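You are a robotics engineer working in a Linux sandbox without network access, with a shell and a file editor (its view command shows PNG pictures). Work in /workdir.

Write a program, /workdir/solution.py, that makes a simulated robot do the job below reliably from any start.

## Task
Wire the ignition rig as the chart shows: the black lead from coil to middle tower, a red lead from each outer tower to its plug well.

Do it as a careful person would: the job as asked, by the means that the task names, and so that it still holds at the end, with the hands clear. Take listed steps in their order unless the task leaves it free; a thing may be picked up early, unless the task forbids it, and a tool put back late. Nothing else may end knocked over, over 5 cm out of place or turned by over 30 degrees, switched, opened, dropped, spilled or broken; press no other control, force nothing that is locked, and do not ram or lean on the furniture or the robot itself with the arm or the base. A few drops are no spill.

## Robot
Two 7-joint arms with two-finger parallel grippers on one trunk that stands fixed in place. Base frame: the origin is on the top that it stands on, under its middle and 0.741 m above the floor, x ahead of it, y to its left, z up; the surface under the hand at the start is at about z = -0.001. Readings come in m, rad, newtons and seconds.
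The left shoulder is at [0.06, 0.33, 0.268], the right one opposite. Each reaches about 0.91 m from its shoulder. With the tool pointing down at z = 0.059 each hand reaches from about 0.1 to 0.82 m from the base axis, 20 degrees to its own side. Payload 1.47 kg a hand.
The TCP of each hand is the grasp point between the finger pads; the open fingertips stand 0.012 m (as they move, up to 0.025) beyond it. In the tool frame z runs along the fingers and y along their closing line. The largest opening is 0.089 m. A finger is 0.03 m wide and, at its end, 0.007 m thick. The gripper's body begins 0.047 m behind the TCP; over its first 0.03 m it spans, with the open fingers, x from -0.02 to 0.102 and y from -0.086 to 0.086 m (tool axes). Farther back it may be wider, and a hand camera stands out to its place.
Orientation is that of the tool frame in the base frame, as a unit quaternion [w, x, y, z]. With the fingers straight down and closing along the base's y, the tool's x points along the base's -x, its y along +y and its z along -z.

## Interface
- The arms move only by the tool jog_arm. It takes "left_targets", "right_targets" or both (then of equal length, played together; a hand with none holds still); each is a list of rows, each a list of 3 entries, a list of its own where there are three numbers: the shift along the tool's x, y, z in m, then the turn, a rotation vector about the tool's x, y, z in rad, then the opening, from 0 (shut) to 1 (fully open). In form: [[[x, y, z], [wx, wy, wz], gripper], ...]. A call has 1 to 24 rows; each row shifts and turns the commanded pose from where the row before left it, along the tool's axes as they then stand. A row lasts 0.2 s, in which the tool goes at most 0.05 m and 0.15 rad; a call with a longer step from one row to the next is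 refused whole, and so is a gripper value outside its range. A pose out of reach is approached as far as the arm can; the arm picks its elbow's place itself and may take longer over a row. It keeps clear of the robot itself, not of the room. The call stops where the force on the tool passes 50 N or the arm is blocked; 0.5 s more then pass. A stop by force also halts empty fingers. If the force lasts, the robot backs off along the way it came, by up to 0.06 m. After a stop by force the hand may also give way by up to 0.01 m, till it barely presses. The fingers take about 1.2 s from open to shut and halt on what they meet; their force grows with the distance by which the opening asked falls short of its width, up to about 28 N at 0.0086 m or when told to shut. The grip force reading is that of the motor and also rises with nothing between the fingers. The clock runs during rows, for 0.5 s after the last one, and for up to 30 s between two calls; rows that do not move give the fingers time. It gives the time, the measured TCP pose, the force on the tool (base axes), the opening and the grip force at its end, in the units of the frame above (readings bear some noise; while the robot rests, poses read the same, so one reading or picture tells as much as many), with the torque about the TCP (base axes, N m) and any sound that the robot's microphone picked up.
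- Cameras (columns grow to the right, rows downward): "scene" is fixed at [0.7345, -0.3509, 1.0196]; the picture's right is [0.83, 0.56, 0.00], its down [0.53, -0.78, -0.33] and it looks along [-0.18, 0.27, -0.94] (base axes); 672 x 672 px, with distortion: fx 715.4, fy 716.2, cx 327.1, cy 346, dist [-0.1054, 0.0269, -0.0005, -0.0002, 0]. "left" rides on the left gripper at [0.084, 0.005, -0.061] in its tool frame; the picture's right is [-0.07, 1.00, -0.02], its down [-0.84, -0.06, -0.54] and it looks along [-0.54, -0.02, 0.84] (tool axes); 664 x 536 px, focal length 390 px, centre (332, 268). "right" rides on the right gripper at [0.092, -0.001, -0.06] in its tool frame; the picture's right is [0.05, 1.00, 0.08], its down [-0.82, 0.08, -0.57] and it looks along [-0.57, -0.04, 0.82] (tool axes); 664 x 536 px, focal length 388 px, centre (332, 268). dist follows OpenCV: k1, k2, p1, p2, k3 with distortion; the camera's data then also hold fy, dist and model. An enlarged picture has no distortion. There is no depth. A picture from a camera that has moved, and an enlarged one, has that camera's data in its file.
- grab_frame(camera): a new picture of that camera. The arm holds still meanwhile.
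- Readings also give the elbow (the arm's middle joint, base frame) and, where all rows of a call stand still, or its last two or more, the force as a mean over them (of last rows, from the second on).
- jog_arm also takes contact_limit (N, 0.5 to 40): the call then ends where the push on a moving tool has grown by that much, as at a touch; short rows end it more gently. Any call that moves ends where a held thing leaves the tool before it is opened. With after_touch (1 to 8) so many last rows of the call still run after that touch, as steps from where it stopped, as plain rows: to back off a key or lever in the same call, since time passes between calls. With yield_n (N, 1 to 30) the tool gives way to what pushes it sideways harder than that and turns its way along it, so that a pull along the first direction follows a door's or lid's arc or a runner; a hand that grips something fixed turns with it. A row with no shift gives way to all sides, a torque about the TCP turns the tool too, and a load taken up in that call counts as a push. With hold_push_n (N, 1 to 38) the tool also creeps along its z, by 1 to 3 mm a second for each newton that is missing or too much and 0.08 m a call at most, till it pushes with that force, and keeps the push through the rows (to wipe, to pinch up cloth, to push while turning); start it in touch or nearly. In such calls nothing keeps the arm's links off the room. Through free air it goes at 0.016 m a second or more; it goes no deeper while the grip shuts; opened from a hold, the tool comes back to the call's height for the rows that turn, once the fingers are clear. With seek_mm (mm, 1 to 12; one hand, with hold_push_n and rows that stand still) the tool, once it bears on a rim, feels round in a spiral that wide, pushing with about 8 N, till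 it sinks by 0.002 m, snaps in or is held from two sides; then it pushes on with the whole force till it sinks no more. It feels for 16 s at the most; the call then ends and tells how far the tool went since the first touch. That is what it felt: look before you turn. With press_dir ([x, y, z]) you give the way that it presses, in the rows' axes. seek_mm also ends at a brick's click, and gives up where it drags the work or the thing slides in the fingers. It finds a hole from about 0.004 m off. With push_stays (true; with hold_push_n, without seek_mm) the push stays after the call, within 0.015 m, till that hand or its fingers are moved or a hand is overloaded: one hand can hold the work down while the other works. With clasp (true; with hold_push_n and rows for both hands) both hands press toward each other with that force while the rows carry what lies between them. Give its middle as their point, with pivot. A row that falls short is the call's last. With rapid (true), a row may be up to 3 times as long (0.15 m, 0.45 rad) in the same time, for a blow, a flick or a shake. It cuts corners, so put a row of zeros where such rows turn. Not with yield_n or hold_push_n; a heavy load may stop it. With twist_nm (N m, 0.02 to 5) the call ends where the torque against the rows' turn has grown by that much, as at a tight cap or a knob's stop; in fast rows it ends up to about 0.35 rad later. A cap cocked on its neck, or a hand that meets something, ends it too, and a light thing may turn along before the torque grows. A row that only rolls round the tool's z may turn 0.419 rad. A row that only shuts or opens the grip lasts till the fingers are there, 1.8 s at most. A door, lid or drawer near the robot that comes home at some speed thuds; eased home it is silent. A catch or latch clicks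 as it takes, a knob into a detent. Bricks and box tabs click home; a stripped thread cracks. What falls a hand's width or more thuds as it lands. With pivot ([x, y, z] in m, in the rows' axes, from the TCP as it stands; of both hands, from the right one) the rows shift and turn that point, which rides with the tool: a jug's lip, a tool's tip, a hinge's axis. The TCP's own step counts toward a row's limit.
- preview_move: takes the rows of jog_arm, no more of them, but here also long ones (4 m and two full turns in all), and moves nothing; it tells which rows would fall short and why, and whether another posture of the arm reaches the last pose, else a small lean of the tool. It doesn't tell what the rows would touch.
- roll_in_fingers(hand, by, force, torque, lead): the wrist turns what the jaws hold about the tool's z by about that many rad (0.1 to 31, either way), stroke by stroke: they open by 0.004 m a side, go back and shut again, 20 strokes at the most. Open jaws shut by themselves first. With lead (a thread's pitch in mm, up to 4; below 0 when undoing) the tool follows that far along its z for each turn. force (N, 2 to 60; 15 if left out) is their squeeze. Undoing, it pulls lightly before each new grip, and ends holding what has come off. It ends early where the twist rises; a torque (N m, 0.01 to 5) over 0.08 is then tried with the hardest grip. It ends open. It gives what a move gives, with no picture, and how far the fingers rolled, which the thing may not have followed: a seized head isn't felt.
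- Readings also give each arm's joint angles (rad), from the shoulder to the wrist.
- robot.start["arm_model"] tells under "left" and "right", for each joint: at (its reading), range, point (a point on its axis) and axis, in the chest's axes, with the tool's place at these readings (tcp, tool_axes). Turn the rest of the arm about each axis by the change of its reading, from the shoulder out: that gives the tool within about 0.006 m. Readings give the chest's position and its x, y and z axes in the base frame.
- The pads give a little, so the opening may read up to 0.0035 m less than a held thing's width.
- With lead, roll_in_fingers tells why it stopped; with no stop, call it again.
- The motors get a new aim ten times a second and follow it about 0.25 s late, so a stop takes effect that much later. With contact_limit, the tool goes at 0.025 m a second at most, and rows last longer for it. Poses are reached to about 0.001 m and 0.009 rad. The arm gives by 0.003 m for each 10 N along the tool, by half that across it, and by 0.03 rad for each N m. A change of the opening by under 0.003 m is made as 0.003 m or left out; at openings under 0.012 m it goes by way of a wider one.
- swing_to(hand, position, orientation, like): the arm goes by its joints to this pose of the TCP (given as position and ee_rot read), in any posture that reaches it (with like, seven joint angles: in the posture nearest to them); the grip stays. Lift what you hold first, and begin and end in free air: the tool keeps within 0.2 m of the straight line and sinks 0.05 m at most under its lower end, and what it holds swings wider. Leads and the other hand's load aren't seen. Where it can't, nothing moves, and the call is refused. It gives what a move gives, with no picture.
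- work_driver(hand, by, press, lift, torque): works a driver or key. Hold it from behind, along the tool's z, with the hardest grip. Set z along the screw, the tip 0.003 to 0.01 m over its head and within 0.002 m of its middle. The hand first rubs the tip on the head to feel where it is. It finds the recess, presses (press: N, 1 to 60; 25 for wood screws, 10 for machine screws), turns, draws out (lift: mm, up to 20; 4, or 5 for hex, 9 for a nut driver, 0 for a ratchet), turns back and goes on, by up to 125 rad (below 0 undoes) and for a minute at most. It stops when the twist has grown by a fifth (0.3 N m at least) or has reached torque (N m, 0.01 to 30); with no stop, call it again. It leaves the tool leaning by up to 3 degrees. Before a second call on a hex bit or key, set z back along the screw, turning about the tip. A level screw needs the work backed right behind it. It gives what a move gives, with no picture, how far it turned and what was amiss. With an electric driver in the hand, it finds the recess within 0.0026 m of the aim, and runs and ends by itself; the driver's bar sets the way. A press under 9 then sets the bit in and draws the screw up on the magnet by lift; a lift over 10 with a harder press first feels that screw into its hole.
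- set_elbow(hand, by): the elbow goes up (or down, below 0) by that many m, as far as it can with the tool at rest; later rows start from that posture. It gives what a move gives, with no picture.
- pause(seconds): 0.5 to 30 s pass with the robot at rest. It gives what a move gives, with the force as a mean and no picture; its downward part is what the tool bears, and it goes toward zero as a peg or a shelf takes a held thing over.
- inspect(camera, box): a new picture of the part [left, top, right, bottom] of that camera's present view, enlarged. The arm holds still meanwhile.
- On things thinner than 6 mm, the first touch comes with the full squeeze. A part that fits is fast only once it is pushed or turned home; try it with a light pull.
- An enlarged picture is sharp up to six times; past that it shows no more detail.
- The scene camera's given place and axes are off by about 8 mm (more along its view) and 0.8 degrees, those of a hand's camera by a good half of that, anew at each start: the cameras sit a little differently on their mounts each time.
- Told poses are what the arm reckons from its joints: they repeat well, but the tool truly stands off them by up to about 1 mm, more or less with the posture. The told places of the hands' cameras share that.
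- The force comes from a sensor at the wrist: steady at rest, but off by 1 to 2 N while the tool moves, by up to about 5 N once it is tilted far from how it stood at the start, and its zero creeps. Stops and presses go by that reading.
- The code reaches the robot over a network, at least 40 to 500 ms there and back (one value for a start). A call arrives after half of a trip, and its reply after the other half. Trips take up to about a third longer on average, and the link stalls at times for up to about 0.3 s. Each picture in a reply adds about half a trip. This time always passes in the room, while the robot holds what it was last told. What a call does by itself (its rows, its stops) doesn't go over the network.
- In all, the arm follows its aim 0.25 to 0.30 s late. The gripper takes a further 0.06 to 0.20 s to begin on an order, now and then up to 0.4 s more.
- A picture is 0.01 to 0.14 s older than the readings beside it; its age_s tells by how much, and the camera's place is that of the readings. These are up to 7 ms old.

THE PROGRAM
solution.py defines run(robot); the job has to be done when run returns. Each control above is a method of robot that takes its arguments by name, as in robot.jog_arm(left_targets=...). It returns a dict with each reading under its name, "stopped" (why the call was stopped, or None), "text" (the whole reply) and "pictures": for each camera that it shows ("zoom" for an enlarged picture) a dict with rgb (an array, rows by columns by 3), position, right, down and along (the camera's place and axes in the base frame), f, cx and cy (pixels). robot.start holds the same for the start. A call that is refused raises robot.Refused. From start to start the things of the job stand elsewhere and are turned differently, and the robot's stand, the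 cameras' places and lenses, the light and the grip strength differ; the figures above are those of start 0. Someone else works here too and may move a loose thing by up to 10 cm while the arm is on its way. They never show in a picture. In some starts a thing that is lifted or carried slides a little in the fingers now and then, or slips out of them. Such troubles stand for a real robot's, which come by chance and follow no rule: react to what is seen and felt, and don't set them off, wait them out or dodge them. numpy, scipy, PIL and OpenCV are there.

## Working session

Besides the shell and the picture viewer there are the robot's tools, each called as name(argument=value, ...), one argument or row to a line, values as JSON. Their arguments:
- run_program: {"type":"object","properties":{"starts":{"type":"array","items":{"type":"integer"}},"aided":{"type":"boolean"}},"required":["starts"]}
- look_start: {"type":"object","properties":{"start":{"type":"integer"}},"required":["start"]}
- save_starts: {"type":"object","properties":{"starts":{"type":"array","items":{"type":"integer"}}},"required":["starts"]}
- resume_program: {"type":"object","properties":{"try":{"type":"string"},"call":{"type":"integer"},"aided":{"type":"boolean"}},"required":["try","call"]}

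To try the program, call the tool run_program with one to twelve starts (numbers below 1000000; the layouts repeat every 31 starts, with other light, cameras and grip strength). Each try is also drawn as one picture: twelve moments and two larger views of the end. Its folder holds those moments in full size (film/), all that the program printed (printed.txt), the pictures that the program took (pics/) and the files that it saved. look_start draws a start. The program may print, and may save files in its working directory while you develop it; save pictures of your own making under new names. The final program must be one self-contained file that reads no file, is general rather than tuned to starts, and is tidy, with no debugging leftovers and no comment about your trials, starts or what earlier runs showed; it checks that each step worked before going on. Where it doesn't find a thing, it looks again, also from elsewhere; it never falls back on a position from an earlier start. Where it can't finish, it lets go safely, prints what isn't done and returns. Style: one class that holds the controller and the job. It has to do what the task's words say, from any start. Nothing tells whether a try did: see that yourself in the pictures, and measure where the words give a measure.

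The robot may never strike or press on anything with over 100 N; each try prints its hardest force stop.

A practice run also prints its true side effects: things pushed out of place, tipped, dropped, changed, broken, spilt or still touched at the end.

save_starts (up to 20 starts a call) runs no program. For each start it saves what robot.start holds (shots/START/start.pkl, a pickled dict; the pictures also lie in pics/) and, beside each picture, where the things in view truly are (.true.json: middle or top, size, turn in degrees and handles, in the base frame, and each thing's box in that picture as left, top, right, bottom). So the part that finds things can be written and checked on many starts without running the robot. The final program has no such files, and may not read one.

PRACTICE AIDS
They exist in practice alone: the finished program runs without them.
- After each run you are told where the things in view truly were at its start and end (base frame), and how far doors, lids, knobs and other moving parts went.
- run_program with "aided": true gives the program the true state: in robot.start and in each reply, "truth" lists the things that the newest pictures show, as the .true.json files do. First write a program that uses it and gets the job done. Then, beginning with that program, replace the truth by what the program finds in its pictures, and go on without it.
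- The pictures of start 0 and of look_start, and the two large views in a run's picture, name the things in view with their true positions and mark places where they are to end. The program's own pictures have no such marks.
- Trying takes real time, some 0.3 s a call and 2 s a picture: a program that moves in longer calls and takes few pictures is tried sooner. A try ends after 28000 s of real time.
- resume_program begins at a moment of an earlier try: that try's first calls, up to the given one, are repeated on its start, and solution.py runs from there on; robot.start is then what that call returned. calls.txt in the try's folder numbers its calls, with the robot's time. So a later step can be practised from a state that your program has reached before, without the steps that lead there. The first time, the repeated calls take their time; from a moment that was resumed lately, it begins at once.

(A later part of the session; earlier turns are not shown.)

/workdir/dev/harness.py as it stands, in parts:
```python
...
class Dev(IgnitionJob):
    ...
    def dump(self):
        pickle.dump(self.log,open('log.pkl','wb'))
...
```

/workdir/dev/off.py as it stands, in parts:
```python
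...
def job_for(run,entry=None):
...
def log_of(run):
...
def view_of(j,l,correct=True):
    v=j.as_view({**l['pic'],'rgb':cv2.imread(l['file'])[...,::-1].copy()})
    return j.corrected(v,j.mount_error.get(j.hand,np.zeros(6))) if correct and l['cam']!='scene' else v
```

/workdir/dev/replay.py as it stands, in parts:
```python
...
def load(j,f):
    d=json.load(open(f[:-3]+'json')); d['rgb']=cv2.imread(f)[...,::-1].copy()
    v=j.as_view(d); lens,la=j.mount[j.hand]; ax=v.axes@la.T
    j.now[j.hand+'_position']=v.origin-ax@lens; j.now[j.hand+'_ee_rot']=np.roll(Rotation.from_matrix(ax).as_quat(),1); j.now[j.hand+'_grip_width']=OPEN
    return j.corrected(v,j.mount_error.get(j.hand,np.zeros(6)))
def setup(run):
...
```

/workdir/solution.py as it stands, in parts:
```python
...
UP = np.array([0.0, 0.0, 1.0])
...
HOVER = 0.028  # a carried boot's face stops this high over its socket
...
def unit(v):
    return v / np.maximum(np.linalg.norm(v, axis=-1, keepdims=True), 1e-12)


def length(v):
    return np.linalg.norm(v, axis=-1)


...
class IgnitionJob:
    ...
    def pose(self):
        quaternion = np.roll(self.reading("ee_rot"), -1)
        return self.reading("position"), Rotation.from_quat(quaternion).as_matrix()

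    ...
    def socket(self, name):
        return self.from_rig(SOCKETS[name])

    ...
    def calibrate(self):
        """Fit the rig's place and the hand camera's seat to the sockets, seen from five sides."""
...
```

View /workdir/view/m1.png

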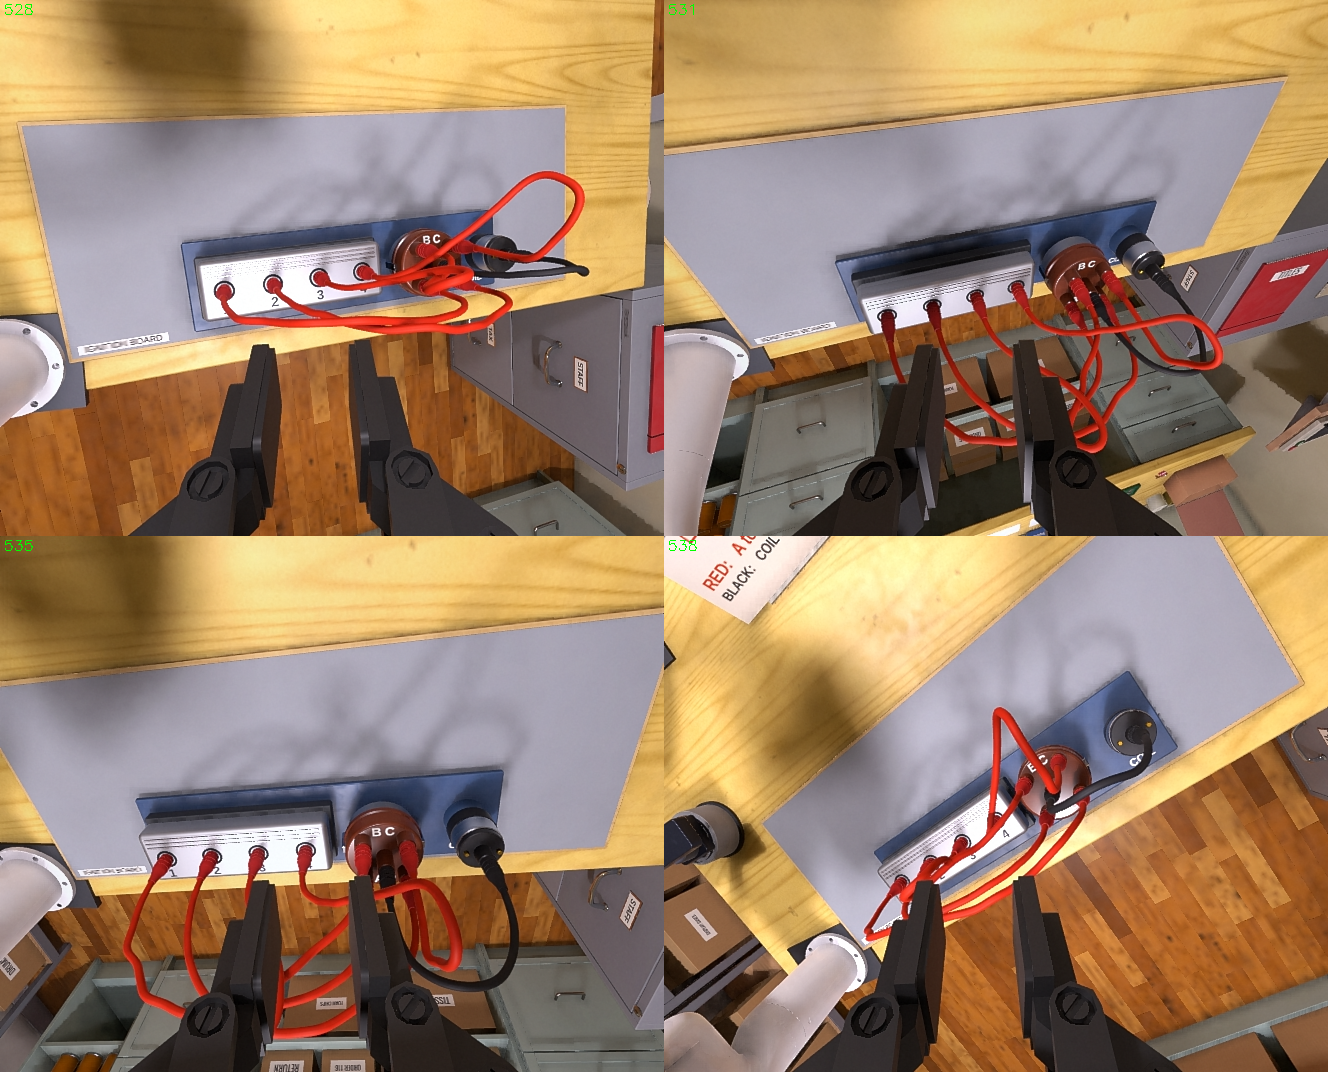

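View /workdir/view/m2.png

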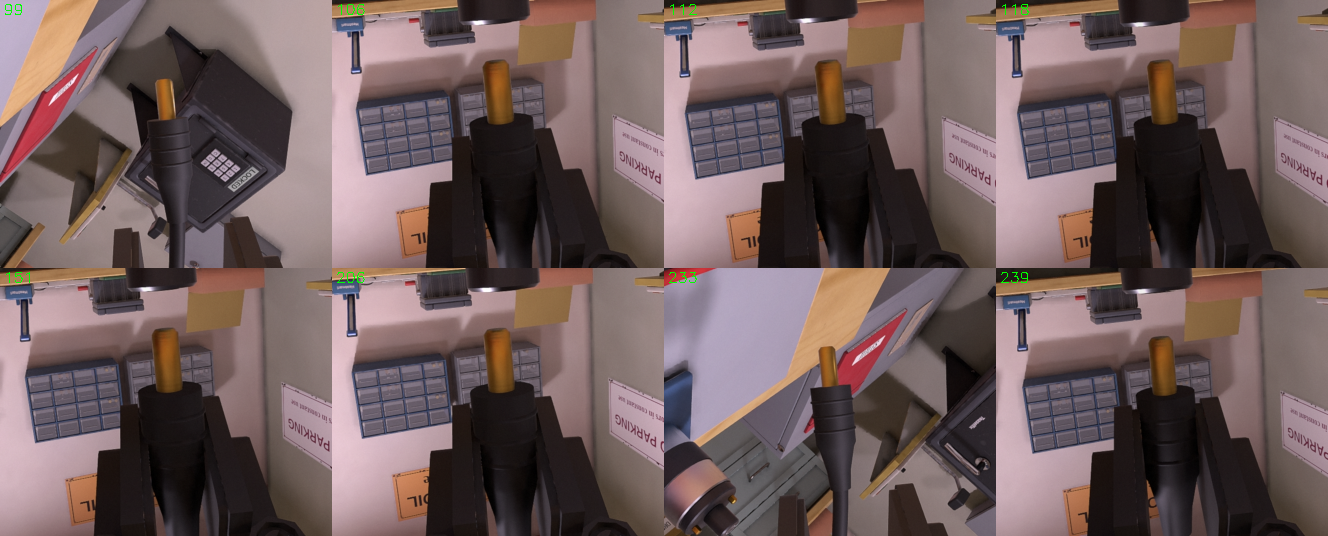

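View /workdir/view/m3.png

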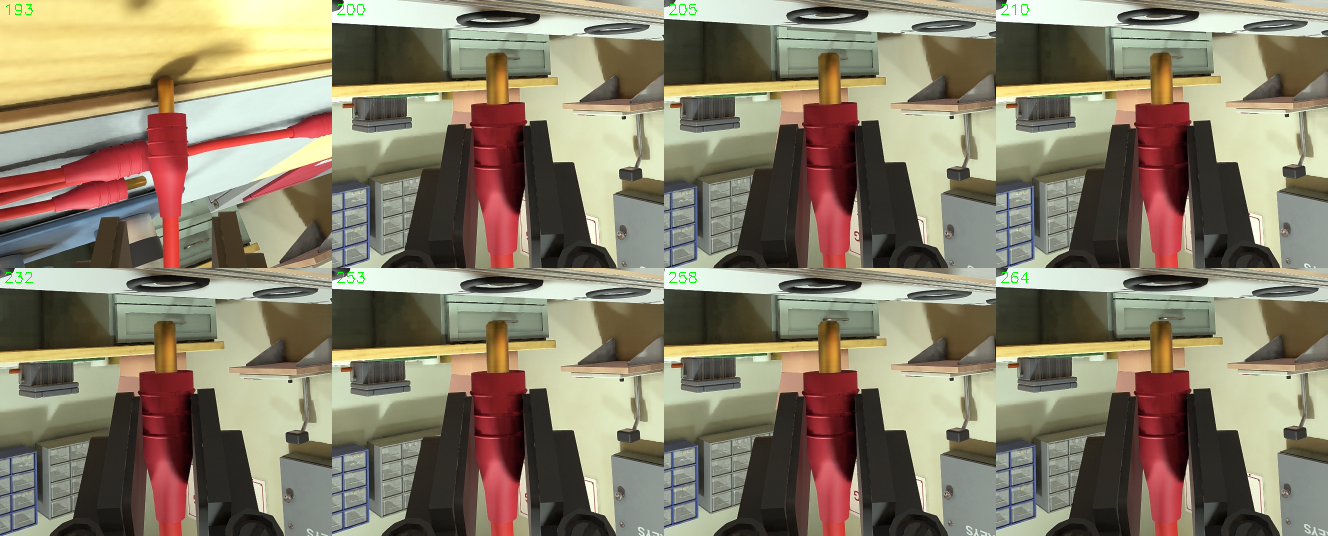

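View /workdir/view/m4.png

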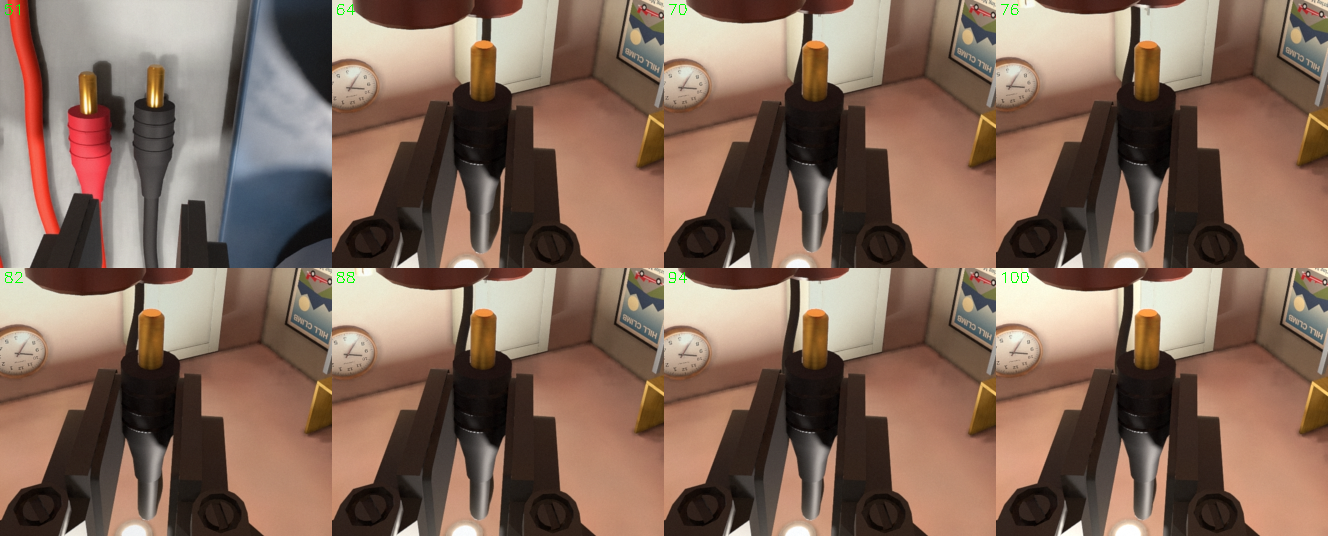

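```bash
cd /workdir/dev; cat off.py peek.py peek4.py; cat harness.py | head -120; sed -n 95,112p ../runs/053_start346/calls.txt | cut -c1-400; cat ../runs/053_start346/pics/106*.json
```

```text
"""offline access to the program's methods on logged runs"""
import sys, glob, pickle, os, types, numpy as np, cv2
sys.path.insert(0,'/workdir/dev')
import common
src=''.join(open(f).read() for f in sorted(glob.glob('/workdir/src/*.py')))
S=types.ModuleType('S'); exec(compile(src,'/workdir/view/all.py','exec'),S.__dict__); open('/workdir/view/all.py','w').write(src)
globals().update({k:v for k,v in S.__dict__.items() if not k.startswith('__')})
np.set_printoptions(precision=3,suppress=True,linewidth=170)
class FakeRobot:
    class Refused(Exception): pass
    def __init__(s,start): s.start=start
def job_for(run,entry=None):
    n=int(run.rstrip('/').split('start')[-1])
    p=f'/workdir/runs/{run}/start.pkl'
    st=pickle.load(open(p,'rb')) if os.path.exists(p) else common.load(n%31)
    j=S.IgnitionJob(FakeRobot(st))
    if entry is not None:
        vars(j).update(pickle.loads(entry['state']))
        j.now[j.hand+'_joint angles']=entry['q']; j.now[j.hand+'_position']=entry['pose'][0]
        j.now[j.hand+'_ee_rot']=np.roll(S.Rotation.from_matrix(entry['pose'][1]).as_quat(),1); j.now[j.hand+'_grip_width']=entry['width']
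    return j
def log_of(run):
    L=pickle.load(open(f'/workdir/runs/{run}/log.pkl','rb'))
    files=sorted((f for f in glob.glob(f'/workdir/runs/{run}/pics/*.png') if not os.path.basename(f).startswith('000_')),key=lambda f:int(os.path.basename(f).split('_')[0]))
    P=[l for l in L if 'pic' in l]
    for l in P:
        if 'file' in l: l['file']=f'/workdir/runs/{run}/'+l['file']
    if P and 'file' not in P[0]:
        files=files[len(files)-len(P):]
        for l,f in zip(P,files): l['file']=f
    return L
def view_of(j,l,correct=True):
    v=j.as_view({**l['pic'],'rgb':cv2.imread(l['file'])[...,::-1].copy()})
    return j.corrected(v,j.mount_error.get(j.hand,np.zeros(6))) if correct and l['cam']!='scene' else v
import numpy as np
def run(robot):
    s=robot.start
    h='left' if s['left_grip_width']<.08 else 'right'
    print(h,s[h+'_position'],s[h+'_ee_rot'],s[h+'_contact_force'],s[h+'_grip_width'],s[h+'_joint angles'],s.get('stopped'), s.get('heard'))
    r=robot.grab_frame(camera='scene'); p=r['pictures']['scene']
    d=np.array(s[h+'_position'])-p['position']; u=p['cx']+p['f']*(d@p['right'])/(d@p['along']); v=p['cy']+p['f']*(d@p['down'])/(d@p['along'])
    H,W=p['rgb'].shape[:2]; r=min(.25*p['f']/(d@p['along']),H/2-1); u=np.clip(u,r,W-r); v=np.clip(v,r,H-r)
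    robot.inspect(camera='scene',box=[int(u-r),int(v-r),int(u+r),int(v+r)])
    robot.grab_frame(camera=h)
import numpy as np
def run(robot):
    s=robot.start
    h='left' if s['left_grip_width']<.08 else 'right'
    p=robot.grab_frame(camera='scene')['pictures']['scene']
    def z(s):
        d=np.array(s[h+'_position'])-p['position']; u=p['cx']+p['f']*(d@p['right'])/(d@p['along']); v=p['cy']+p['f']*(d@p['down'])/(d@p['along'])-15
        H,W=p['rgb'].shape[:2]; r=min(.085*p['f']/(d@p['along']),H/2-1); u=np.clip(u,r,W-r); v=np.clip(v,r,H-r)
        robot.inspect(camera='scene',box=[int(u-r),int(v-r),int(u+r),int(v+r)])
    z(s)
    for g in (.6,1):
        s=robot.jog_arm(**{h+'_targets':[[[0,0,0],[0,0,0],g]]}); print(s[h+'_contact_force']); z(s)


# ======================= development harness =======================
import pickle, time
class Dev(IgnitionJob):
    def __init__(self, robot):
        self.log=[]; self.t0=time.time(); self.tag='start'; self.ncall=0; self.out=open('say.txt','w')
        pickle.dump(dict(robot.start),open('start.pkl','wb'))
        super().__init__(robot)
    def say(self,*a):
        print(f"[{self.ncall} t={self.now['t']:.0f} r={time.time()-self.t0:.0f} c={time.process_time():.0f}]",*a,file=self.out,flush=True)
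    def call(self, control, **k):
        try: o=super().call(control,**k)
        except self.robot.Refused as e:
            self.say('REFUSED',control,e); raise
        self.ncall+=1
        if hasattr(self,'pg'):
            g,goal,F=self.pg; p,R=self.pose(); F=self.reading('contact_force')-F
            W=R@g.axes; self.trace.append('%.1f,%.1f,%.1f:%.0f,%.0f,%.0f'%(*((p+R@g.face-goal)*[1e3,1e3,0]@W)[:2],(p+R@g.face-goal)[2]*1e3,*(F*[1,1,0]@W)[:2],F[2]))
        if o.get('stopped') or o.get('heard') not in(None,'snap'): self.say(control,'STOP' if o.get('stopped') else '',str(o.get('stopped'))[:110],'| heard',o.get('heard'),'F',self.reading('contact_force'),'at',self.rr(self.pose()[0]))
        if control=='swing_to' and np.abs(self.reading('joint angles')-k['like']).max()>.35: self.say('SWING DIFFERS',np.round(k['like'],2),self.reading('joint angles'))
        for name,p in (o.get('pictures') or {}).items():
            self.log.append(dict(call=self.ncall,tag=self.tag,name=name,cam=k.get('camera'),pic={a:b for a,b in p.items() if a!='rgb'},truth=o.get('truth'),pose=self.pose(),q=self.reading('joint angles'),width=float(self.reading('grip_width')),state=self.state()))
        return o
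    def note(self,kind,**k): self.log.append(dict(kind=kind,call=self.ncall,pose=self.pose(),q=self.reading('joint angles'),width=float(self.reading('grip_width')),state=self.state(),**k))
    def mm(self,v): return np.round(np.asarray(v)*1000,1).tolist()
    def rr(self,v): return np.round(self.to_rig(v)*1000).astype(int).tolist()
    def state(self):
        return pickle.dumps({k:v for k,v in vars(self).items() if k not in('robot','now','log','t0','tag','ncall','out','views')})
    def dump(self):
        pickle.dump(self.log,open('log.pkl','wb'))
    def scene(self,P=None,size=.6):
        tag,self.tag=self.tag,'scene'
        v=self.as_view(self.robot.start['pictures']['scene']); H,W=v.rgb.shape[:2]
        q,d=self.project(v,self.from_rig((0,.05,.12)) if P is None else P); r=min(size/2*v.focal[0]/d,H/2-1,W/2-1); q=np.clip(q,r,np.array([W,H])-r)
        o=self.call('inspect',camera='scene',box=[int(x) for x in(q[0]-r,q[1]-r,q[0]+r,q[1]+r)]); self.tag=tag; return o
    def calibrate(self):
        self.tag='calib'; ok=super().calibrate()
        self.say('calib',ok,self.hand,self.mm(self.rig_origin),round(np.degrees(bearing(self.rig_axes[:,0])),2),self.mm(self.mount_error.get(self.hand,0)))
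        t=[x for l in self.log for x in (l.get('truth') or []) if x['name']=='ignition rig']
        if t: self.say('  rig err',self.mm(self.rig_origin-[*t[0]['centre'][:2],t[0]['foot_top_z'][0]]))
        return ok
    def spot_chart(self,view):
        s=super().spot_chart(view); self.say('chart',s and (self.rr(self.stand[0]),round(float(self.stand[1]),2)),[(self.rr(np.array(x['centre'])),x['yaw'],x['tilt']) for x in self.now.get('truth') or [] if 'chart' in x['name']]); return s
    def match_figures(self,*a):
        m=super().match_figures(*a); self.say(m.argmax(1)+1,m.max(1).round(2)); return m
    def read_chart(self):
        self.tag='chart'; return super().read_chart()
    def set_grip(self,o):
        super().set_grip(o)
        if self.tag=='cc': self.say('cc grip',self.reading('grip_width'),self.reading('contact_force'),self.reading('joint angles')); self.picture(); self.scene(self.pose()[0]-.1*UP,.8)
    def carry_chart(self,*a):
        self.tag='cc'; self.note('cc',args=a); super().carry_chart(*a); self.say('carried chart'); self.scene(self.pose()[0]-.1*UP,.8); self.tag='chart'
    def follow_rig(self):
        o=self.rig_origin; super().follow_rig()
        if length(o-self.rig_origin)>1e-6: self.say('RIG MOVED',self.mm(self.rig_origin-o))
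    def look_round(self,boot):
        self.say('LOOK ROUND',boot.colour,self.rr(boot.face)); return super().look_round(boot)
    def take_stock(self):
        n=set(self.plugged); super().take_stock()
        if n!=set(self.plugged): self.say('CAME OUT',n-set(self.plugged))
    def true_boot(self,P):
        t=[x for x in self.now.get('truth') or [] if 'boot' in x['name']]
        return min(t,key=lambda x:length(x['centre']-P)) if t else None
    def plan(self,choices,refused=()):
        self.note('plan',choices=choices); p=super().plan(choices,refused); r=self.rr
        self.say('PLAN',p.socket,r(p.boot.face),'c%.1f'%p.cost,'g%.0f/%.1f/%.0f'%(np.degrees(p.draft[1]),*p.draft[2:4]*1e3),'r%.0f'%np.degrees(p.draft[4]),'side%.0f'%np.degrees(wrapped(p.side-bearing(self.rig_axes[:,0]))),'' if p.boot.tied else r(p.ends[-1])[:2])
        return p
    def can_follow(self,poses):
        ok=super().can_follow(poses)
        if not ok or self.ncall<45: self.say('preview',ok,self.now['text'][:200])
        return ok
    def press(self,grip,goal):
        p,R=self.pose(); at=np.round((p+R@grip.face-goal)@R@grip.axes*1e3,1).tolist(); self.trace=[]; self.pg=(grip,goal,self.reading('contact_force')); r=super().press(grip,goal); t=self.trace; del self.trace,self.pg
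        self.say('press',r[0],at,'%.1f'%(r[1]*1e3),*(t if not r[0] else [len(t),t[0],t[-3] if len(t)>2 else ''])); return r

    def way_clear(self,*a):
        s=super().way_clear(*a)
        if length(s)>1e-4: self.say('shove',self.mm(s@self.rig_axes))
        return s
    def pick(self,plan,boot):
        self.tag='pick'; self.note('pick',plan=plan,boot=boot); ok=super().pick(plan,boot); w=self.reading('grip_width')
        (ok and .0155<w<.0175) or self.say('odd width' if ok else 'PICK FAILED',w); self.tag='picked'; self.picture(); return ok
    def carry(self,plan):
        self.tag='carry'; ok=super().carry(plan); ok or self.say('CARRY FAILED',self.reading('grip_width'),'dq %.2f'%abs(self.reading('joint angles')-plan.postures[-2]).max()); return ok
    def plug(self,plan):
        self.tag='plug'; self.note('plug',plan=plan); ok=super().plug(plan); p,R=self.pose()
        self.say('PLUGGED' if ok else 'PLUG FAILED',plan.socket); return ok
    def survey(self,*a):
        self.tag='survey'; return super().survey(*a)
    def free_ends(self,boots,colour,tied):
        B,sure=super().free_ends(boots,colour,tied); self.dump()
        self.say('free',colour,tied,len(B),'' if sure else 'UNSURE',*[(self.rr(self.middle(b)),'t%d'%np.degrees(np.arccos(-b.axis[2])),'%.2f/%.2f'%(b.body,b.pin)) for b in B if tied or not self.lies_flat(b)],'TRUE',[(x['name'][0],self.rr(np.array(x['centre'])),x['tilt']) for x in self.now.get('truth') or [] if 'boot' in x['name'] and 2<x['tilt']<87])
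        return B,sure
    def confirm(self,boot):
        self.tag='confirm'; self.note('confirm',boot=boot); b=super().confirm(boot); t=self.true_boot(boot.face); self.tag='pick'
        self.say('confirm',b and ('moved',self.mm(self.middle(b)-self.middle(boot)),'%.2f/%.2f'%(b.body,b.pin),'t%d'%np.degrees(np.arccos(-b.axis[2]))),t and ('err',self.mm(self.middle(b or boot)-t['centre']),t['tilt'])); return b
    def gauge(self,grip,colour):
        self.tag='gauge'; g=super().gauge(grip,colour); p,R=self.pose(); t=self.true_boot(p); self.tag='plug'
        self.say('gauge',g and (self.mm((g.face-grip.face)@grip.axes),'%.0fdeg %.2f/%.2f'%(np.degrees((g.axes[:,2]@grip.axes)[0]),g.body,g.pin)),t and g and ('err',self.mm((g.face-.012*g.axes[:,2]-R.T@(t['centre']-p))@grip.axes),'tilt',t['tilt'])); return g
    def let_go(self,*a,**k):
        r=super().let_go(*a,**k); self.scene(); return r
    def venture(self,poses):
        F=self.reading('contact_force'); R=self.pose()[1]; ok=super().venture(poses); p,Q=self.pose()
        self.vent.append('%s%.0f/%.0f%s'%('' if ok else 'HELD ',np.degrees(length(Rotation.from_matrix(R.T@Q).as_rotvec())),self.opening[self.hand]*1e3,' short' if length(p-poses[-1][0])>.01 else '')); return ok
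    def work_free(self,lead,end):
        self.vent=[]; self.note('free',lead=lead,end=end); p,R=self.pose(); self.scene(p,.45); super().work_free(lead,end); o=self.scene(self.pose()[0]-.15*UP,.8)
        self.say('FREED',lead.colour,lead.tied,self.rr(p),'askew %.1f'%(unit(end-p)@R[:,1]),*self.vent,self.rr(self.pose()[0]),self.reading('contact_force'),*['HIGH %s %s'%(x['name'],self.rr(np.array(x['centre']))) for x in o.get('truth') or [] if 'boot' in x['name'] and x['centre'][2]>.17])
95 145.3 s jog_arm
96 145.3 s inspect
97 146.6 s jog_arm
98 147.8 s jog_arm
99 149.2 s jog_arm
100 150.4 s jog_arm
101 150.4 s inspect
102 151.7 s jog_arm
103 152.9 s jog_arm
104 154.3 s jog_arm
105 155.5 s jog_arm
106 155.5 s inspect
107 156.8 s jog_arm
108 158.0 s jog_arm
109 159.4 s jog_arm
110 160.6 s jog_arm
111 160.6 s inspect
112 161.9 s jog_arm
{"position": [0.7003, -0.2437, 0.1092], "right": [0.9795, 0.1871, 0.0745], "down": [-0.1104, 0.1894, 0.9756], "along": [0.1684, -0.9639, 0.2063], "f": 838.3, "cx": 320.1, "cy": 175.1, "age_s": 0.035}
```

```bash
cd /workdir/dev; cat surveys.py; echo ------; cat replay.py; echo ------; cat gdata.py; echo -----; cat tg5.py; echo ----; cat common.py
```

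```text
"""iterate over (run, call, job with views) for saved surveys"""
from replay import *
def surveys(run,every=1):
    if os.path.exists(f'/workdir/runs/{run}/log.pkl'):
        L=[l for l in log_of(run) if 'pic' in l]; n=0
        for i,l in enumerate(L[:-3]):
            if l['tag']=='survey' and L[i-1]['tag']!='survey' and all(x['tag']=='survey' for x in L[i:i+4]):
                n+=1
                if n%every: continue
                j=job_for(run,l); 
                if 'o0' not in locals():
                    j0=job_for(run,next(x for x in L if x['tag']=='survey')); o0,a0=j0.rig_origin,j0.rig_axes
                j.rig_origin,j.rig_axes=o0,a0
                j.views=[j.add_tints(load(j,x['file'])) for x in L[i:i+4]]
                yield l['call'],j
    else:
        j,V,first=setup(run)
        Z=[json.load(open(v[2][:-3]+'json'))['position'][2] for v in V]
        s0=next(i for i in range(7,len(V)) if Z[i]>0.49 and Z[i-1]<.36)
        c=f'/workdir/runs/{run}/calib.pkl'
        if not os.path.exists(c):
            it=iter(V[s0-5:s0]); j.look=lambda *a: load(j,next(it)[2]); assert j.calibrate()
            pickle.dump((j.rig_origin,j.rig_axes,j.mount_error,j.grey),open(c,'wb'))
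        n=0
        for i in range(s0,len(V)-3):
            if (i==s0 or V[i-1][1]=='zoom') and all(v[1]!='zoom' for v in V[i:i+4]):
                n+=1
                if n%every: continue
                j.rig_origin,j.rig_axes,j.mount_error,j.grey=pickle.load(open(c,'rb'))
                j.views=[j.add_tints(load(j,v[2])) for v in V[i:i+4]]
                yield V[i][0],j
------
"""replay calibration and follow_rig on a clean run's pictures"""
from off import *
import json
def views_of(run):
    V=[]
    for f in sorted(glob.glob(f'/workdir/runs/{run}/pics/*.png'),key=lambda f:int(os.path.basename(f).split('_')[0])):
        b=os.path.basename(f)[:-4]; k,cam=b.split('_')
        if int(k): V.append((int(k),cam,f))
    return V
def load(j,f):
    d=json.load(open(f[:-3]+'json')); d['rgb']=cv2.imread(f)[...,::-1].copy()
    v=j.as_view(d); lens,la=j.mount[j.hand]; ax=v.axes@la.T
    j.now[j.hand+'_position']=v.origin-ax@lens; j.now[j.hand+'_ee_rot']=np.roll(Rotation.from_matrix(ax).as_quat(),1); j.now[j.hand+'_grip_width']=OPEN
    return j.corrected(v,j.mount_error.get(j.hand,np.zeros(6)))
def setup(run):
    st=common.load(0); st=dict(st); pics={}
    for cam in('scene','left','right'):
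        d=json.load(open(f'/workdir/runs/{run}/pics/000_{cam}.json')); d['rgb']=cv2.imread(f'/workdir/runs/{run}/pics/000_{cam}.png')[...,::-1].copy(); pics[cam]=d
    n=int(run.split('start')[-1]); p=f'/workdir/shots/{n}/start.pkl'
    st=pickle.load(open(p,'rb'))
    j=S.IgnitionJob(FakeRobot(st)); V=views_of(run); j.hand=V[0][1]
    j.spot_rig([j.as_view(p) for p in st['pictures'].values()])
    first=[i for i,v in enumerate(V) if v[1]=='zoom'][0]
    return j,V,first
if __name__=='__main__':
  for run in sys.argv[1:]:
    j,V,first=setup(run)
    Z=[json.load(open(v[2][:-3]+'json'))['position'][2] for v in V]
    s0=next(i for i in range(7,len(V)) if Z[i]>0.49 and Z[i-1]<.36)
    it=iter(V[s0-5:s0]); j.look=lambda *a: load(j,next(it)[2])
    print(run,j.calibrate(),j.rig_origin,np.degrees(bearing(j.rig_axes[:,0])))
    o0,a0=j.rig_origin.copy(),bearing(j.rig_axes[:,0])
    for i in range(s0,len(V)-3):
        if (i==s0 or V[i-1][1]=='zoom') and all(v[1]!='zoom' for v in V[i:i+4]):
            j.views=[j.add_tints(load(j,v[2])) for v in V[i:i+4]]
            res=[]
            for rep in range(3):
                j.rig_origin,j.rig_axes=o0.copy(),turn(a0*UP)
                j.follow_rig(); res.append(np.r_[(j.rig_origin-o0)[:2]*1e3,np.degrees(bearing(j.rig_axes[:,0])-a0)].round(1))
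            print(' ',V[i][0],*res)
------
from off import *
def cases(runs):
    out=[]
    for run in runs:
        plan=None
        for l in log_of(run):
            if l.get('kind')=='plug': plan=l['plan']; first=True
            if l.get('tag')=='gauge':
                j=job_for(run,l); p,R=l['pose']; g=plan.grip
                t=min((x for x in l['truth'] if 'boot' in x['name']),key=lambda x:length(x['centre']-p-R@g.face))
                off=(R.T@(t['centre']-p)-(g.face-.012*g.axes[:,2]))@g.axes
                out.append(Record(run=run,l=l,j=j,plan=plan,first=first,off=off,tilt=t['tilt'],t=t)); first=False
    return out
RUNS=sorted(os.path.basename(p) for p in glob.glob('/workdir/runs/014_*'))
if __name__=='__main__':
    C=cases(RUNS); F=[c for c in C if c.first]
    O=np.array([c.off for c in F])*1e3; print(len(C),len(F),O.mean(0),O.std(0),abs(O).max(0)); print(sorted(c.tilt for c in F))
    ims=[]
    for c in [C[i] for i in (0,1,3,5,13,26,40,62)]:
        v=view_of(c.j,c.l); p,R=c.l['pose']; q=c.j.project(v,p+R@c.plan.grip.face)[0].astype(int)
        ims.append(cv2.resize(v.rgb[max(q[1]-150,0):q[1]+190,q[0]-100:q[0]+100],None,fx=1.6,fy=1.6,interpolation=cv2.INTER_CUBIC))
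    common.grid([(255*(i/255)**.6).astype(np.uint8) for i in ims],4,'/workdir/view/m.png')
-----
from tboots import *
E=[]
for r in sys.argv[1:]:
    L=log_of(r); k=0
    for l in L:
        if l.get('kind')=='plug': plan=l['plan']; k=0
        if l.get('tag')=='gauge' and truths([l]):
            k+=1
            if k>2: continue
            j=job_for(r,l); j.picture=lambda *a: view_of(j,l); p,R=l['pose']
            t=min(truths([l]),key=lambda t:length(t['centre']-p))
            g=j.gauge(plan.grip,plan.boot.colour); e=(g.face-.012*g.axes[:,2]-R.T@(t['centre']-p))@plan.grip.axes*1e3
            tl=np.degrees(np.arccos(-(R@g.axes)[2,2])); E.append([*e,tl-t['tilt']])
            if abs(e).max()>2 or abs(tl-t['tilt'])>3 or t['tilt']>6 or g.body<.6 or g.pin<.6: print(r,l['call'],plan.socket,'lean%.0f'%np.degrees(plan.draft[1]),e.round(1),'tilt %.0f true %d'%(tl,t['tilt']),'%.2f/%.2f'%(g.body,g.pin),flush=True)
print(len(E),np.percentile(np.abs(E),[50,90],axis=0))
----
import cv2, numpy as np, pickle, json, glob, os
def starts():
    return sorted(int(os.path.basename(p)) for p in glob.glob('/workdir/shots/*') if os.path.exists(p+'/start.pkl'))
def load(i): return pickle.load(open(f'/workdir/shots/{i}/start.pkl','rb'))
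def truth(i,cam='scene'): return json.load(open(f'/workdir/shots/{i}/pics/000_{cam}.true.json'))['things']
def project(p,P):
    P=np.asarray(P,float); d=P-p['position']
    x=d@np.array(p['right']); y=d@np.array(p['down']); z=d@np.array(p['along'])
    x=x/z;y=y/z
    if p.get('dist') is not None:
        k1,k2,p1,p2,k3=p['dist']; r=x*x+y*y; g=1+k1*r+k2*r*r+k3*r**3
        x,y=x*g+2*p1*x*y+p2*(r+2*x*x), y*g+p1*(r+2*y*y)+2*p2*x*y
    return np.stack([p['cx']+p['f']*x,p['cy']+p.get('fy',p['f'])*y],-1)
def rect(p,o,u,v,nu,nv):
    a,b=np.meshgrid(np.arange(nu),np.arange(nv))
    P=np.array(o)+a[...,None]*np.array(u)+b[...,None]*np.array(v)
    m=project(p,P).astype(np.float32)
    return cv2.remap(p['rgb'],m[...,0],m[...,1],cv2.INTER_CUBIC)
def grid(ims,n,path):
    h=max(i.shape[0] for i in ims); w=max(i.shape[1] for i in ims)
    out=np.zeros((h*((len(ims)+n-1)//n),w*n,3),np.uint8)
    for k,i in enumerate(ims):
        if i.ndim==2: i=np.dstack([i]*3)
        out[k//n*h:k//n*h+i.shape[0],k%n*w:k%n*w+i.shape[1]]=i
    cv2.imwrite(path,out[...,::-1])
def pic(path):
    path=path.replace('.png','')
    p={k:(np.array(v) if isinstance(v,list) else v) for k,v in json.load(open(path+'.json')).items()}
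    p['rgb']=cv2.imread(path+'.png')[...,::-1].copy(); return p
def ray(p,uv):
    d=p['along']+p['right']*(uv[0]-p['cx'])/p['f']+p['down']*(uv[1]-p['cy'])/p.get('fy',p['f']); return d/np.linalg.norm(d)
```

save_starts(
  starts=[338,339,340,341,342,343,344,345,346,347,348,349],
)

```text
shots/338: start.pkl, pics/000_scene.true.json, pics/000_right.true.json, pics/000_left.true.json
shots/339: start.pkl, pics/000_scene.true.json, pics/000_right.true.json, pics/000_left.true.json
shots/340: start.pkl, pics/000_scene.true.json, pics/000_right.true.json, pics/000_left.true.json
shots/341: start.pkl, pics/000_scene.true.json, pics/000_right.true.json, pics/000_left.true.json
shots/342: start.pkl, pics/000_scene.true.json, pics/000_right.true.json, pics/000_left.true.json
shots/343: start.pkl, pics/000_scene.true.json, pics/000_right.true.json, pics/000_left.true.json
shots/344: start.pkl, pics/000_scene.true.json, pics/000_right.true.json, pics/000_left.true.json
shots/345: start.pkl, pics/000_scene.true.json, pics/000_right.true.json, pics/000_left.true.json
shots/346: start.pkl, pics/000_scene.true.json, pics/000_right.true.json, pics/000_left.true.json
shots/347: start.pkl, pics/000_scene.true.json, pics/000_right.true.json, pics/000_left.true.json
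shots/348: start.pkl, pics/000_scene.true.json, pics/000_right.true.json, pics/000_left.true.json
shots/349: start.pkl, pics/000_scene.true.json, pics/000_right.true.json, pics/000_left.true.json
```

```bash
cd /workdir; for n in 346 347 349; do grep inspect runs/053_start$n/calls.txt | awk '{printf "%s ",$1}'; echo; done
cat > dev/peekt.py <<'E'
import numpy as np, pickle
def run(robot):
    s=robot.start
    h='left' if s['left_grip_width']<.08 else 'right'
    print(h,s[h+'_position'],s[h+'_ee_rot'],s[h+'_contact_force'],s[h+'_moment'],s[h+'_grip_width'],s[h+'_joint angles'],s.get('stopped'), s.get('heard'))
    o=[robot.grab_frame(camera='scene'),robot.grab_frame(camera=h)]
    for r in o:
        for t in r['truth']:
            if 'rig' in t['name'] or 'boot' in t['name'] and np.linalg.norm(np.array(t['centre'])-s[h+'_position'])<.04: print({k:v for k,v in t.items() if k in('name','centre','yaw','tilt','foot_top_z')})
    pickle.dump((dict(s),o),open('peek.pkl','wb'))
E
cp dev/peekt.py solution.py
```

```text
41 52 80 86 91 96 101 106 111 116 121 126 131 136 141 146 151 156 161 166 171 176 200 206 235 243 273 279 284 311 318 345 373 379 408 415 443 449 476 483 513 520 
41 51 56 61 66 71 76 81 109 115 142 150 176 182 212 223 252 291 329 336 363 370 398 404 433 441 468 474 
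41 52 57 86 92 121 129 134 162 168 173 178 183 188 193 198 203 208 213 218 223 228 256 263 290 296 325 333 361 367 394 401 428 458 464 
```

resume_program(
  try="053_start346",
  call=86,
  aided=true,
)

```text
start 346: the program ran to its end; ended at 135 s after 2 calls; force stops 0; side effects: ig coil lead a is still touched; picture: runs/055_start346/film.png
truly, at the start (base frame, m): coil lead middle [0.533, -0.246, 0.009]; black lead boot middle [0.373, -0.234, 0.012], turned 88.0 degrees; black lead boot middle [0.692, -0.257, 0.012], turned -97.0 degrees; red plug lead middle [0.45, -0.213, 0.008]; red lead boot middle [0.21, -0.196, 0.012], turned -100.0 degrees; red lead boot middle [0.689, -0.229, 0.012], turned -105.0 degrees; red plug lead middle [0.621, -0.198, 0.008]; red lead boot middle [0.382, -0.181, 0.012], turned -113.0 degrees; red lead boot middle [0.861, -0.214, 0.012], turned 103.0 degrees; red plug lead middle [0.454, -0.159, 0.008]; red lead boot middle [0.214, -0.142, 0.012], turned -100.0 degrees; red lead boot middle [0.693, -0.176, 0.012], turned -105.0 degrees; red plug lead middle [0.625, -0.144, 0.008]; red lead boot middle [0.386, -0.127, 0.012], turned -113.0 degrees; red lead boot middle [0.865, -0.161, 0.012], turned 103.0 degrees; ignition rig middle [0.526, -0.341, 0.06], turned -4.0 degrees
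truly, at the end (base frame, m): coil lead middle [0.657, -0.342, 0.226]; black lead boot middle [0.719, -0.345, 0.147], turned 166.0 degrees; black lead boot middle [0.611, -0.347, 0.128], turned -106.0 degrees; red plug lead middle [0.45, -0.213, 0.008]; red lead boot middle [0.21, -0.196, 0.012], turned -128.0 degrees; red lead boot middle [0.689, -0.229, 0.012], turned -95.0 degrees; red plug lead middle [0.622, -0.196, 0.008]; red lead boot middle [0.382, -0.18, 0.012], turned -96.0 degrees; red lead boot middle [0.861, -0.214, 0.012], turned 175.0 degrees; red plug lead middle [0.454, -0.157, 0.008]; red lead boot middle [0.215, -0.142, 0.012], turned 96.0 degrees; red lead boot middle [0.693, -0.176, 0.012], turned -113.0 degrees; red plug lead middle [0.626, -0.142, 0.008]; red lead boot middle [0.386, -0.127, 0.012], turned -94.0 degrees; red lead boot middle [0.865, -0.161, 0.012], turned 105.0 degrees; ignition rig middle [0.526, -0.341, 0.06], turned -4.0 degrees
right [0.718, -0.3388, 0.1651] [0.41, 0.551, 0.632, -0.36] [0.8, 0.4, -0.3] [-0.02, 0.02, -0.06] 0.0157 [0.089, 0.946, 0.419, 1.182, -1.398, 1.693, -0.97] None None
{'name': 'black lead boot', 'centre': [0.719, -0.345, 0.147], 'yaw': 166.0, 'tilt': 2, 'foot_top_z': [0.119, 0.176]}
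{'name': 'ignition rig', 'centre': [0.526, -0.341, 0.06], 'yaw': -4.0, 'tilt': 0, 'foot_top_z': [0.004, 0.116]}
{'name': 'black lead boot', 'centre': [0.719, -0.345, 0.147], 'yaw': 166.0, 'tilt': 2, 'foot_top_z': [0.119, 0.176]}
{'name': 'ignition rig', 'centre': [0.526, -0.341, 0.06], 'yaw': -4.0, 'tilt': 0, 'foot_top_z': [0.004, 0.116]}
```

resume_program(
  try="053_start347",
  call=51,
  aided=true,
)

```text
start 347: the program ran to its end; ended at 90 s after 2 calls; force stops 0; side effects: ig coil lead b is still touched; picture: runs/056_start347/film.png
truly, at the start (base frame, m): coil lead middle [0.516, 0.134, 0.01]; black lead boot middle [0.676, 0.123, 0.014], turned -92.0 degrees; black lead boot middle [0.356, 0.145, 0.014], turned 82.0 degrees; red plug lead middle [0.599, 0.101, 0.01]; red lead boot middle [0.838, 0.084, 0.014], turned 81.0 degrees; red lead boot middle [0.359, 0.118, 0.014], turned 77.0 degrees; red plug lead middle [0.427, 0.086, 0.01]; red lead boot middle [0.667, 0.069, 0.014], turned 63.0 degrees; red lead boot middle [0.188, 0.103, 0.014], turned -78.0 degrees; red plug lead middle [0.595, 0.047, 0.01]; red lead boot middle [0.834, 0.03, 0.014], turned 81.0 degrees; red lead boot middle [0.356, 0.064, 0.014], turned 77.0 degrees; red plug lead middle [0.424, 0.032, 0.01]; red lead boot middle [0.663, 0.015, 0.014], turned 62.0 degrees; red lead boot middle [0.184, 0.049, 0.014], turned -78.0 degrees; ignition rig middle [0.523, 0.23, 0.061], turned 176.0 degrees
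truly, at the end (base frame, m): coil lead middle [0.473, 0.147, 0.226]; black lead boot middle [0.521, 0.022, 0.165], turned 107.0 degrees; black lead boot middle [0.439, 0.234, 0.157], turned 114.0 degrees; red plug lead middle [0.599, 0.101, 0.01]; red lead boot middle [0.838, 0.084, 0.014], turned 67.0 degrees; red lead boot middle [0.359, 0.118, 0.014], turned 85.0 degrees; red plug lead middle [0.427, 0.086, 0.01]; red lead boot middle [0.667, 0.068, 0.014], turned 60.0 degrees; red lead boot middle [0.188, 0.103, 0.014], turned -39.0 degrees; red plug lead middle [0.595, 0.047, 0.01]; red lead boot middle [0.834, 0.03, 0.014], turned 74.0 degrees; red lead boot middle [0.356, 0.064, 0.014], turned 73.0 degrees; red plug lead middle [0.424, 0.032, 0.01]; red lead boot middle [0.663, 0.015, 0.014], turned -23.0 degrees; red lead boot middle [0.184, 0.049, 0.014], turned -61.0 degrees; ignition rig middle [0.523, 0.23, 0.061], turned 176.0 degrees
left [0.4293, 0.2525, 0.166] [0.568, 0.397, 0.627, -0.354] [1.1, -0.4, -2.0] [-0.14, -0.07, -0.11] 0.0167 [-1.607, 1.285, 1.051, 2.33, -2.522, -0.616, -2.492] None None
{'name': 'black lead boot', 'centre': [0.439, 0.234, 0.157], 'yaw': 114.0, 'tilt': 1, 'foot_top_z': [0.129, 0.185]}
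{'name': 'ignition rig', 'centre': [0.523, 0.23, 0.061], 'yaw': 176.0, 'tilt': 0, 'foot_top_z': [0.005, 0.117]}
{'name': 'black lead boot', 'centre': [0.439, 0.234, 0.157], 'yaw': 114.0, 'tilt': 1, 'foot_top_z': [0.129, 0.185]}
{'name': 'ignition rig', 'centre': [0.523, 0.23, 0.061], 'yaw': 176.0, 'tilt': 0, 'foot_top_z': [0.005, 0.117]}
```

resume_program(
  try="053_start349",
  call=168,
  aided=true,
)

```text
start 349: the program ran to its end; ended at 305 s after 2 calls; force stops 0; side effects: ig red4 lead b is still touched; picture: runs/057_start349/film.png
truly, at the start (base frame, m): coil lead middle [0.504, -0.116, 0.007]; black lead boot middle [0.345, -0.133, 0.011], turned 98.0 degrees; black lead boot middle [0.663, -0.099, 0.011], turned -88.0 degrees; red plug lead middle [0.417, -0.098, 0.007]; red lead boot middle [0.178, -0.123, 0.011], turned -89.0 degrees; red lead boot middle [0.655, -0.073, 0.011], turned -93.0 degrees; red plug lead middle [0.583, -0.053, 0.007]; red lead boot middle [0.344, -0.078, 0.011], turned -107.0 degrees; red lead boot middle [0.822, -0.028, 0.011], turned 112.0 degrees; red plug lead middle [0.411, -0.044, 0.007]; red lead boot middle [0.172, -0.069, 0.011], turned -89.0 degrees; red lead boot middle [0.65, -0.019, 0.011], turned -93.0 degrees; red plug lead middle [0.577, 0.0, 0.007]; red lead boot middle [0.339, -0.025, 0.011], turned -107.0 degrees; red lead boot middle [0.816, 0.025, 0.011], turned 112.0 degrees; ignition rig middle [0.514, -0.211, 0.059], turned 6.0 degrees
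truly, at the end (base frame, m): coil lead middle [0.651, -0.194, 0.213]; black lead boot middle [0.708, -0.191, 0.121], turned -167.0 degrees; black lead boot middle [0.599, -0.203, 0.127], turned -100.0 degrees; red plug lead middle [0.417, -0.098, 0.007]; red lead boot middle [0.656, -0.073, 0.011], turned -84.0 degrees; red plug lead middle [0.583, -0.053, 0.007]; red lead boot middle [0.344, -0.074, 0.011], turned -94.0 degrees; red lead boot middle [0.822, -0.028, 0.011], turned 129.0 degrees; red plug lead middle [0.411, -0.044, 0.007]; red lead boot middle [0.65, -0.019, 0.011], turned -141.0 degrees; red plug lead middle [0.505, -0.222, 0.229]; red lead boot middle [0.625, -0.224, 0.117], turned 60.0 degrees; red lead boot middle [0.387, -0.229, 0.105], turned 118.0 degrees; ignition rig middle [0.514, -0.211, 0.059], turned 6.0 degrees; ignition board middle [0.507, -0.14, -0.001], turned 6.0 degrees; ignition chart middle [0.494, 0.346, 0.127], turned 7.0 degrees
right [0.3741, -0.2162, 0.1243] [0.431, 0.339, 0.817, -0.179] [0.0, -0.8, 3.1] [0.36, 0.31, 0.09] 0.0161 [0.459, -0.145, 0.426, 2.723, -1.108, 1.07, -0.644] None None
{'name': 'red lead boot', 'centre': [0.387, -0.229, 0.106], 'yaw': 118.0, 'tilt': 0, 'foot_top_z': [0.077, 0.134]}
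{'name': 'ignition rig', 'centre': [0.514, -0.211, 0.059], 'yaw': 6.0, 'tilt': 0, 'foot_top_z': [0.003, 0.115]}
{'name': 'red lead boot', 'centre': [0.387, -0.229, 0.106], 'yaw': 118.0, 'tilt': 0, 'foot_top_z': [0.077, 0.134]}
{'name': 'ignition rig', 'centre': [0.514, -0.211, 0.059], 'yaw': 6.0, 'tilt': 0, 'foot_top_z': [0.003, 0.115]}
```

```bash
cd /workdir/dev; cat src/*.py >/dev/null 2>&1; cat ../src/*.py > ../solution.py; ls ../runs/*/log.pkl | awk -F/ '{print substr($3,1,3)}' | uniq -c | tr '\n' ' '; nproc
cat > gset.py <<'E'
"""dataset of gauge pictures with truth"""
from replay import *
C=[]
for p in sorted(glob.glob('/workdir/runs/*/log.pkl')):
    run=p.split('/')[-2]
    if int(run[:3])<15: continue
    try: L=log_of(run)
    except Exception as e: print(run,e); continue
    plan=None
    for l in L:
        if l.get('kind')=='plug': plan=l['plan']; k=0
        if l.get('tag')=='gauge' and plan is not None and l.get('truth') and l['name']=='zoom':
            k+=1
            if k>2: continue
            p,R=l['pose']; g=plan.grip
            T=[x for x in l['truth'] if 'boot' in x['name']]
            if not T: continue
            t=min(T,key=lambda x:length(x['centre']-p-R@g.face))
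            off=(R.T@(t['centre']-p)-(g.face-.012*g.axes[:,2]))@g.axes
            if length(off)>.03: continue
            j=job_for(run,l)
            C.append(dict(run=run,call=l['call'],k=k,view=view_of(j,l),pose=(p,R),grip=Record(face=g.face,axes=g.axes),colour=plan.boot.colour,off=off,tilt=t['tilt'],centre=np.array(t['centre']),grey=j.grey[j.hand],width=l['width'],hand=j.hand))
for run,pic,res,sock,col in [('053_start346',106,'055_start346','coil','black'),('053_start347',64,'056_start347','middle','black'),('053_start349',200,'057_start349','2','red')]:
    j,V,first=setup(run)
    Z=[json.load(open(v[2][:-3]+'json'))['position'][2] for v in V]
    s0=next(i for i in range(7,len(V)) if Z[i]>0.49 and Z[i-1]<.36)
    it=iter(V[s0-5:s0]); j.look=lambda *a: load(j,next(it)[2]); assert j.calibrate()
    v=load(j,f'/workdir/runs/{run}/pics/{pic:03d}_zoom.png'); p,R=j.pose()
    s,o=pickle.load(open(f'/workdir/runs/{res}/peek.pkl','rb'))
    t=min((x for x in o[1]['truth'] if 'boot' in x['name']),key=lambda x:length(x['centre']-p))
    face=R.T@(j.socket(sock)+HOVER*UP-p); face[1]=0; pin=unit(R.T@-UP*[1,0,1])
    g=Record(face=face,axes=np.column_stack([np.cross([0,1,0],pin),[0,1,0],pin]))
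    off=(R.T@(t['centre']-p)-(g.face-.012*g.axes[:,2]))@g.axes
    C.append(dict(run=run,call=pic,k=1,view=v,pose=(p,R),grip=g,colour=col,off=off,tilt=t['tilt'],centre=np.array(t['centre']),grey=j.grey[j.hand],width=s[j.hand+'_grip_width'],hand=j.hand))
pickle.dump(C,open('/workdir/view/gset.pkl','wb'))
print(len(C))
for c in C:
    if c['k']==1 and (abs(c['off']).max()>.003 or c['tilt']>6): print(c['run'],c['call'],c['colour'],(c['off']*1e3).round(1),c['tilt'],c['width'])
E
OMP_NUM_THREADS=1 python gset.py
```

```text
      4 010       4 011       4 012       1 013       6 014       4 015      12 016       1 017      12 018       6 019       4 020      12 021       3 027      12 028       6 037       4 052 2
660
016_start13 349 red [-8.  -1.2 -1.2] 36 0.0155
016_start17 152 red [-4.   0.4  0.7] 8 0.0172
016_start7 419 red [ 0.9  0.2 -0.3] 27 0.0173
016_start7 529 red [ 0.3  0.2 -4.3] 6 0.0168
018_start11 49 black [-3.4 -0.2 -0.9] 1 0.0168
021_start63 136 red [-1.9 -0.2 -9.5] 1 0.0163
021_start68 305 red [-6.4 -0.3  0.3] 3 0.016
021_start70 53 black [-2.5  0.8  0.6] 25 0.016
028_start100 386 red [0.3 0.2 3.7] 2 0.0158
028_start205 213 red [ 3.2 -0.4 -0.3] 1 0.0156
028_start205 295 red [ 4.  -0.3 -1. ] 0 0.016
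028_start205 376 red [ 3.5 -0.3 -0.6] 0 0.0168
028_start228 322 red [-6.  -0.5  2.1] 2 0.0168
028_start237 372 red [-0.6 -0.3  5.3] 4 0.0168
052_start302 501 red [ 3.   0.3 -0.2] 1 0.0168
052_start326 148 black [-5.7  1.   0.2] 11 0.0159
052_start326 358 red [-0.1  0.1  5. ] 1 0.0167
052_start326 538 red [1.1 1.2 9. ] 9 0.0173
052_start330 216 red [-3.1 -0.3  8.1] 3 0.0156
052_start333 566 red [-2.  0.  4.] 3 0.0161
053_start346 106 black [ 9.6 -0.1  3.2] 2 0.0157
053_start349 200 red [-3.8  0.   0.9] 0 0.0161
```

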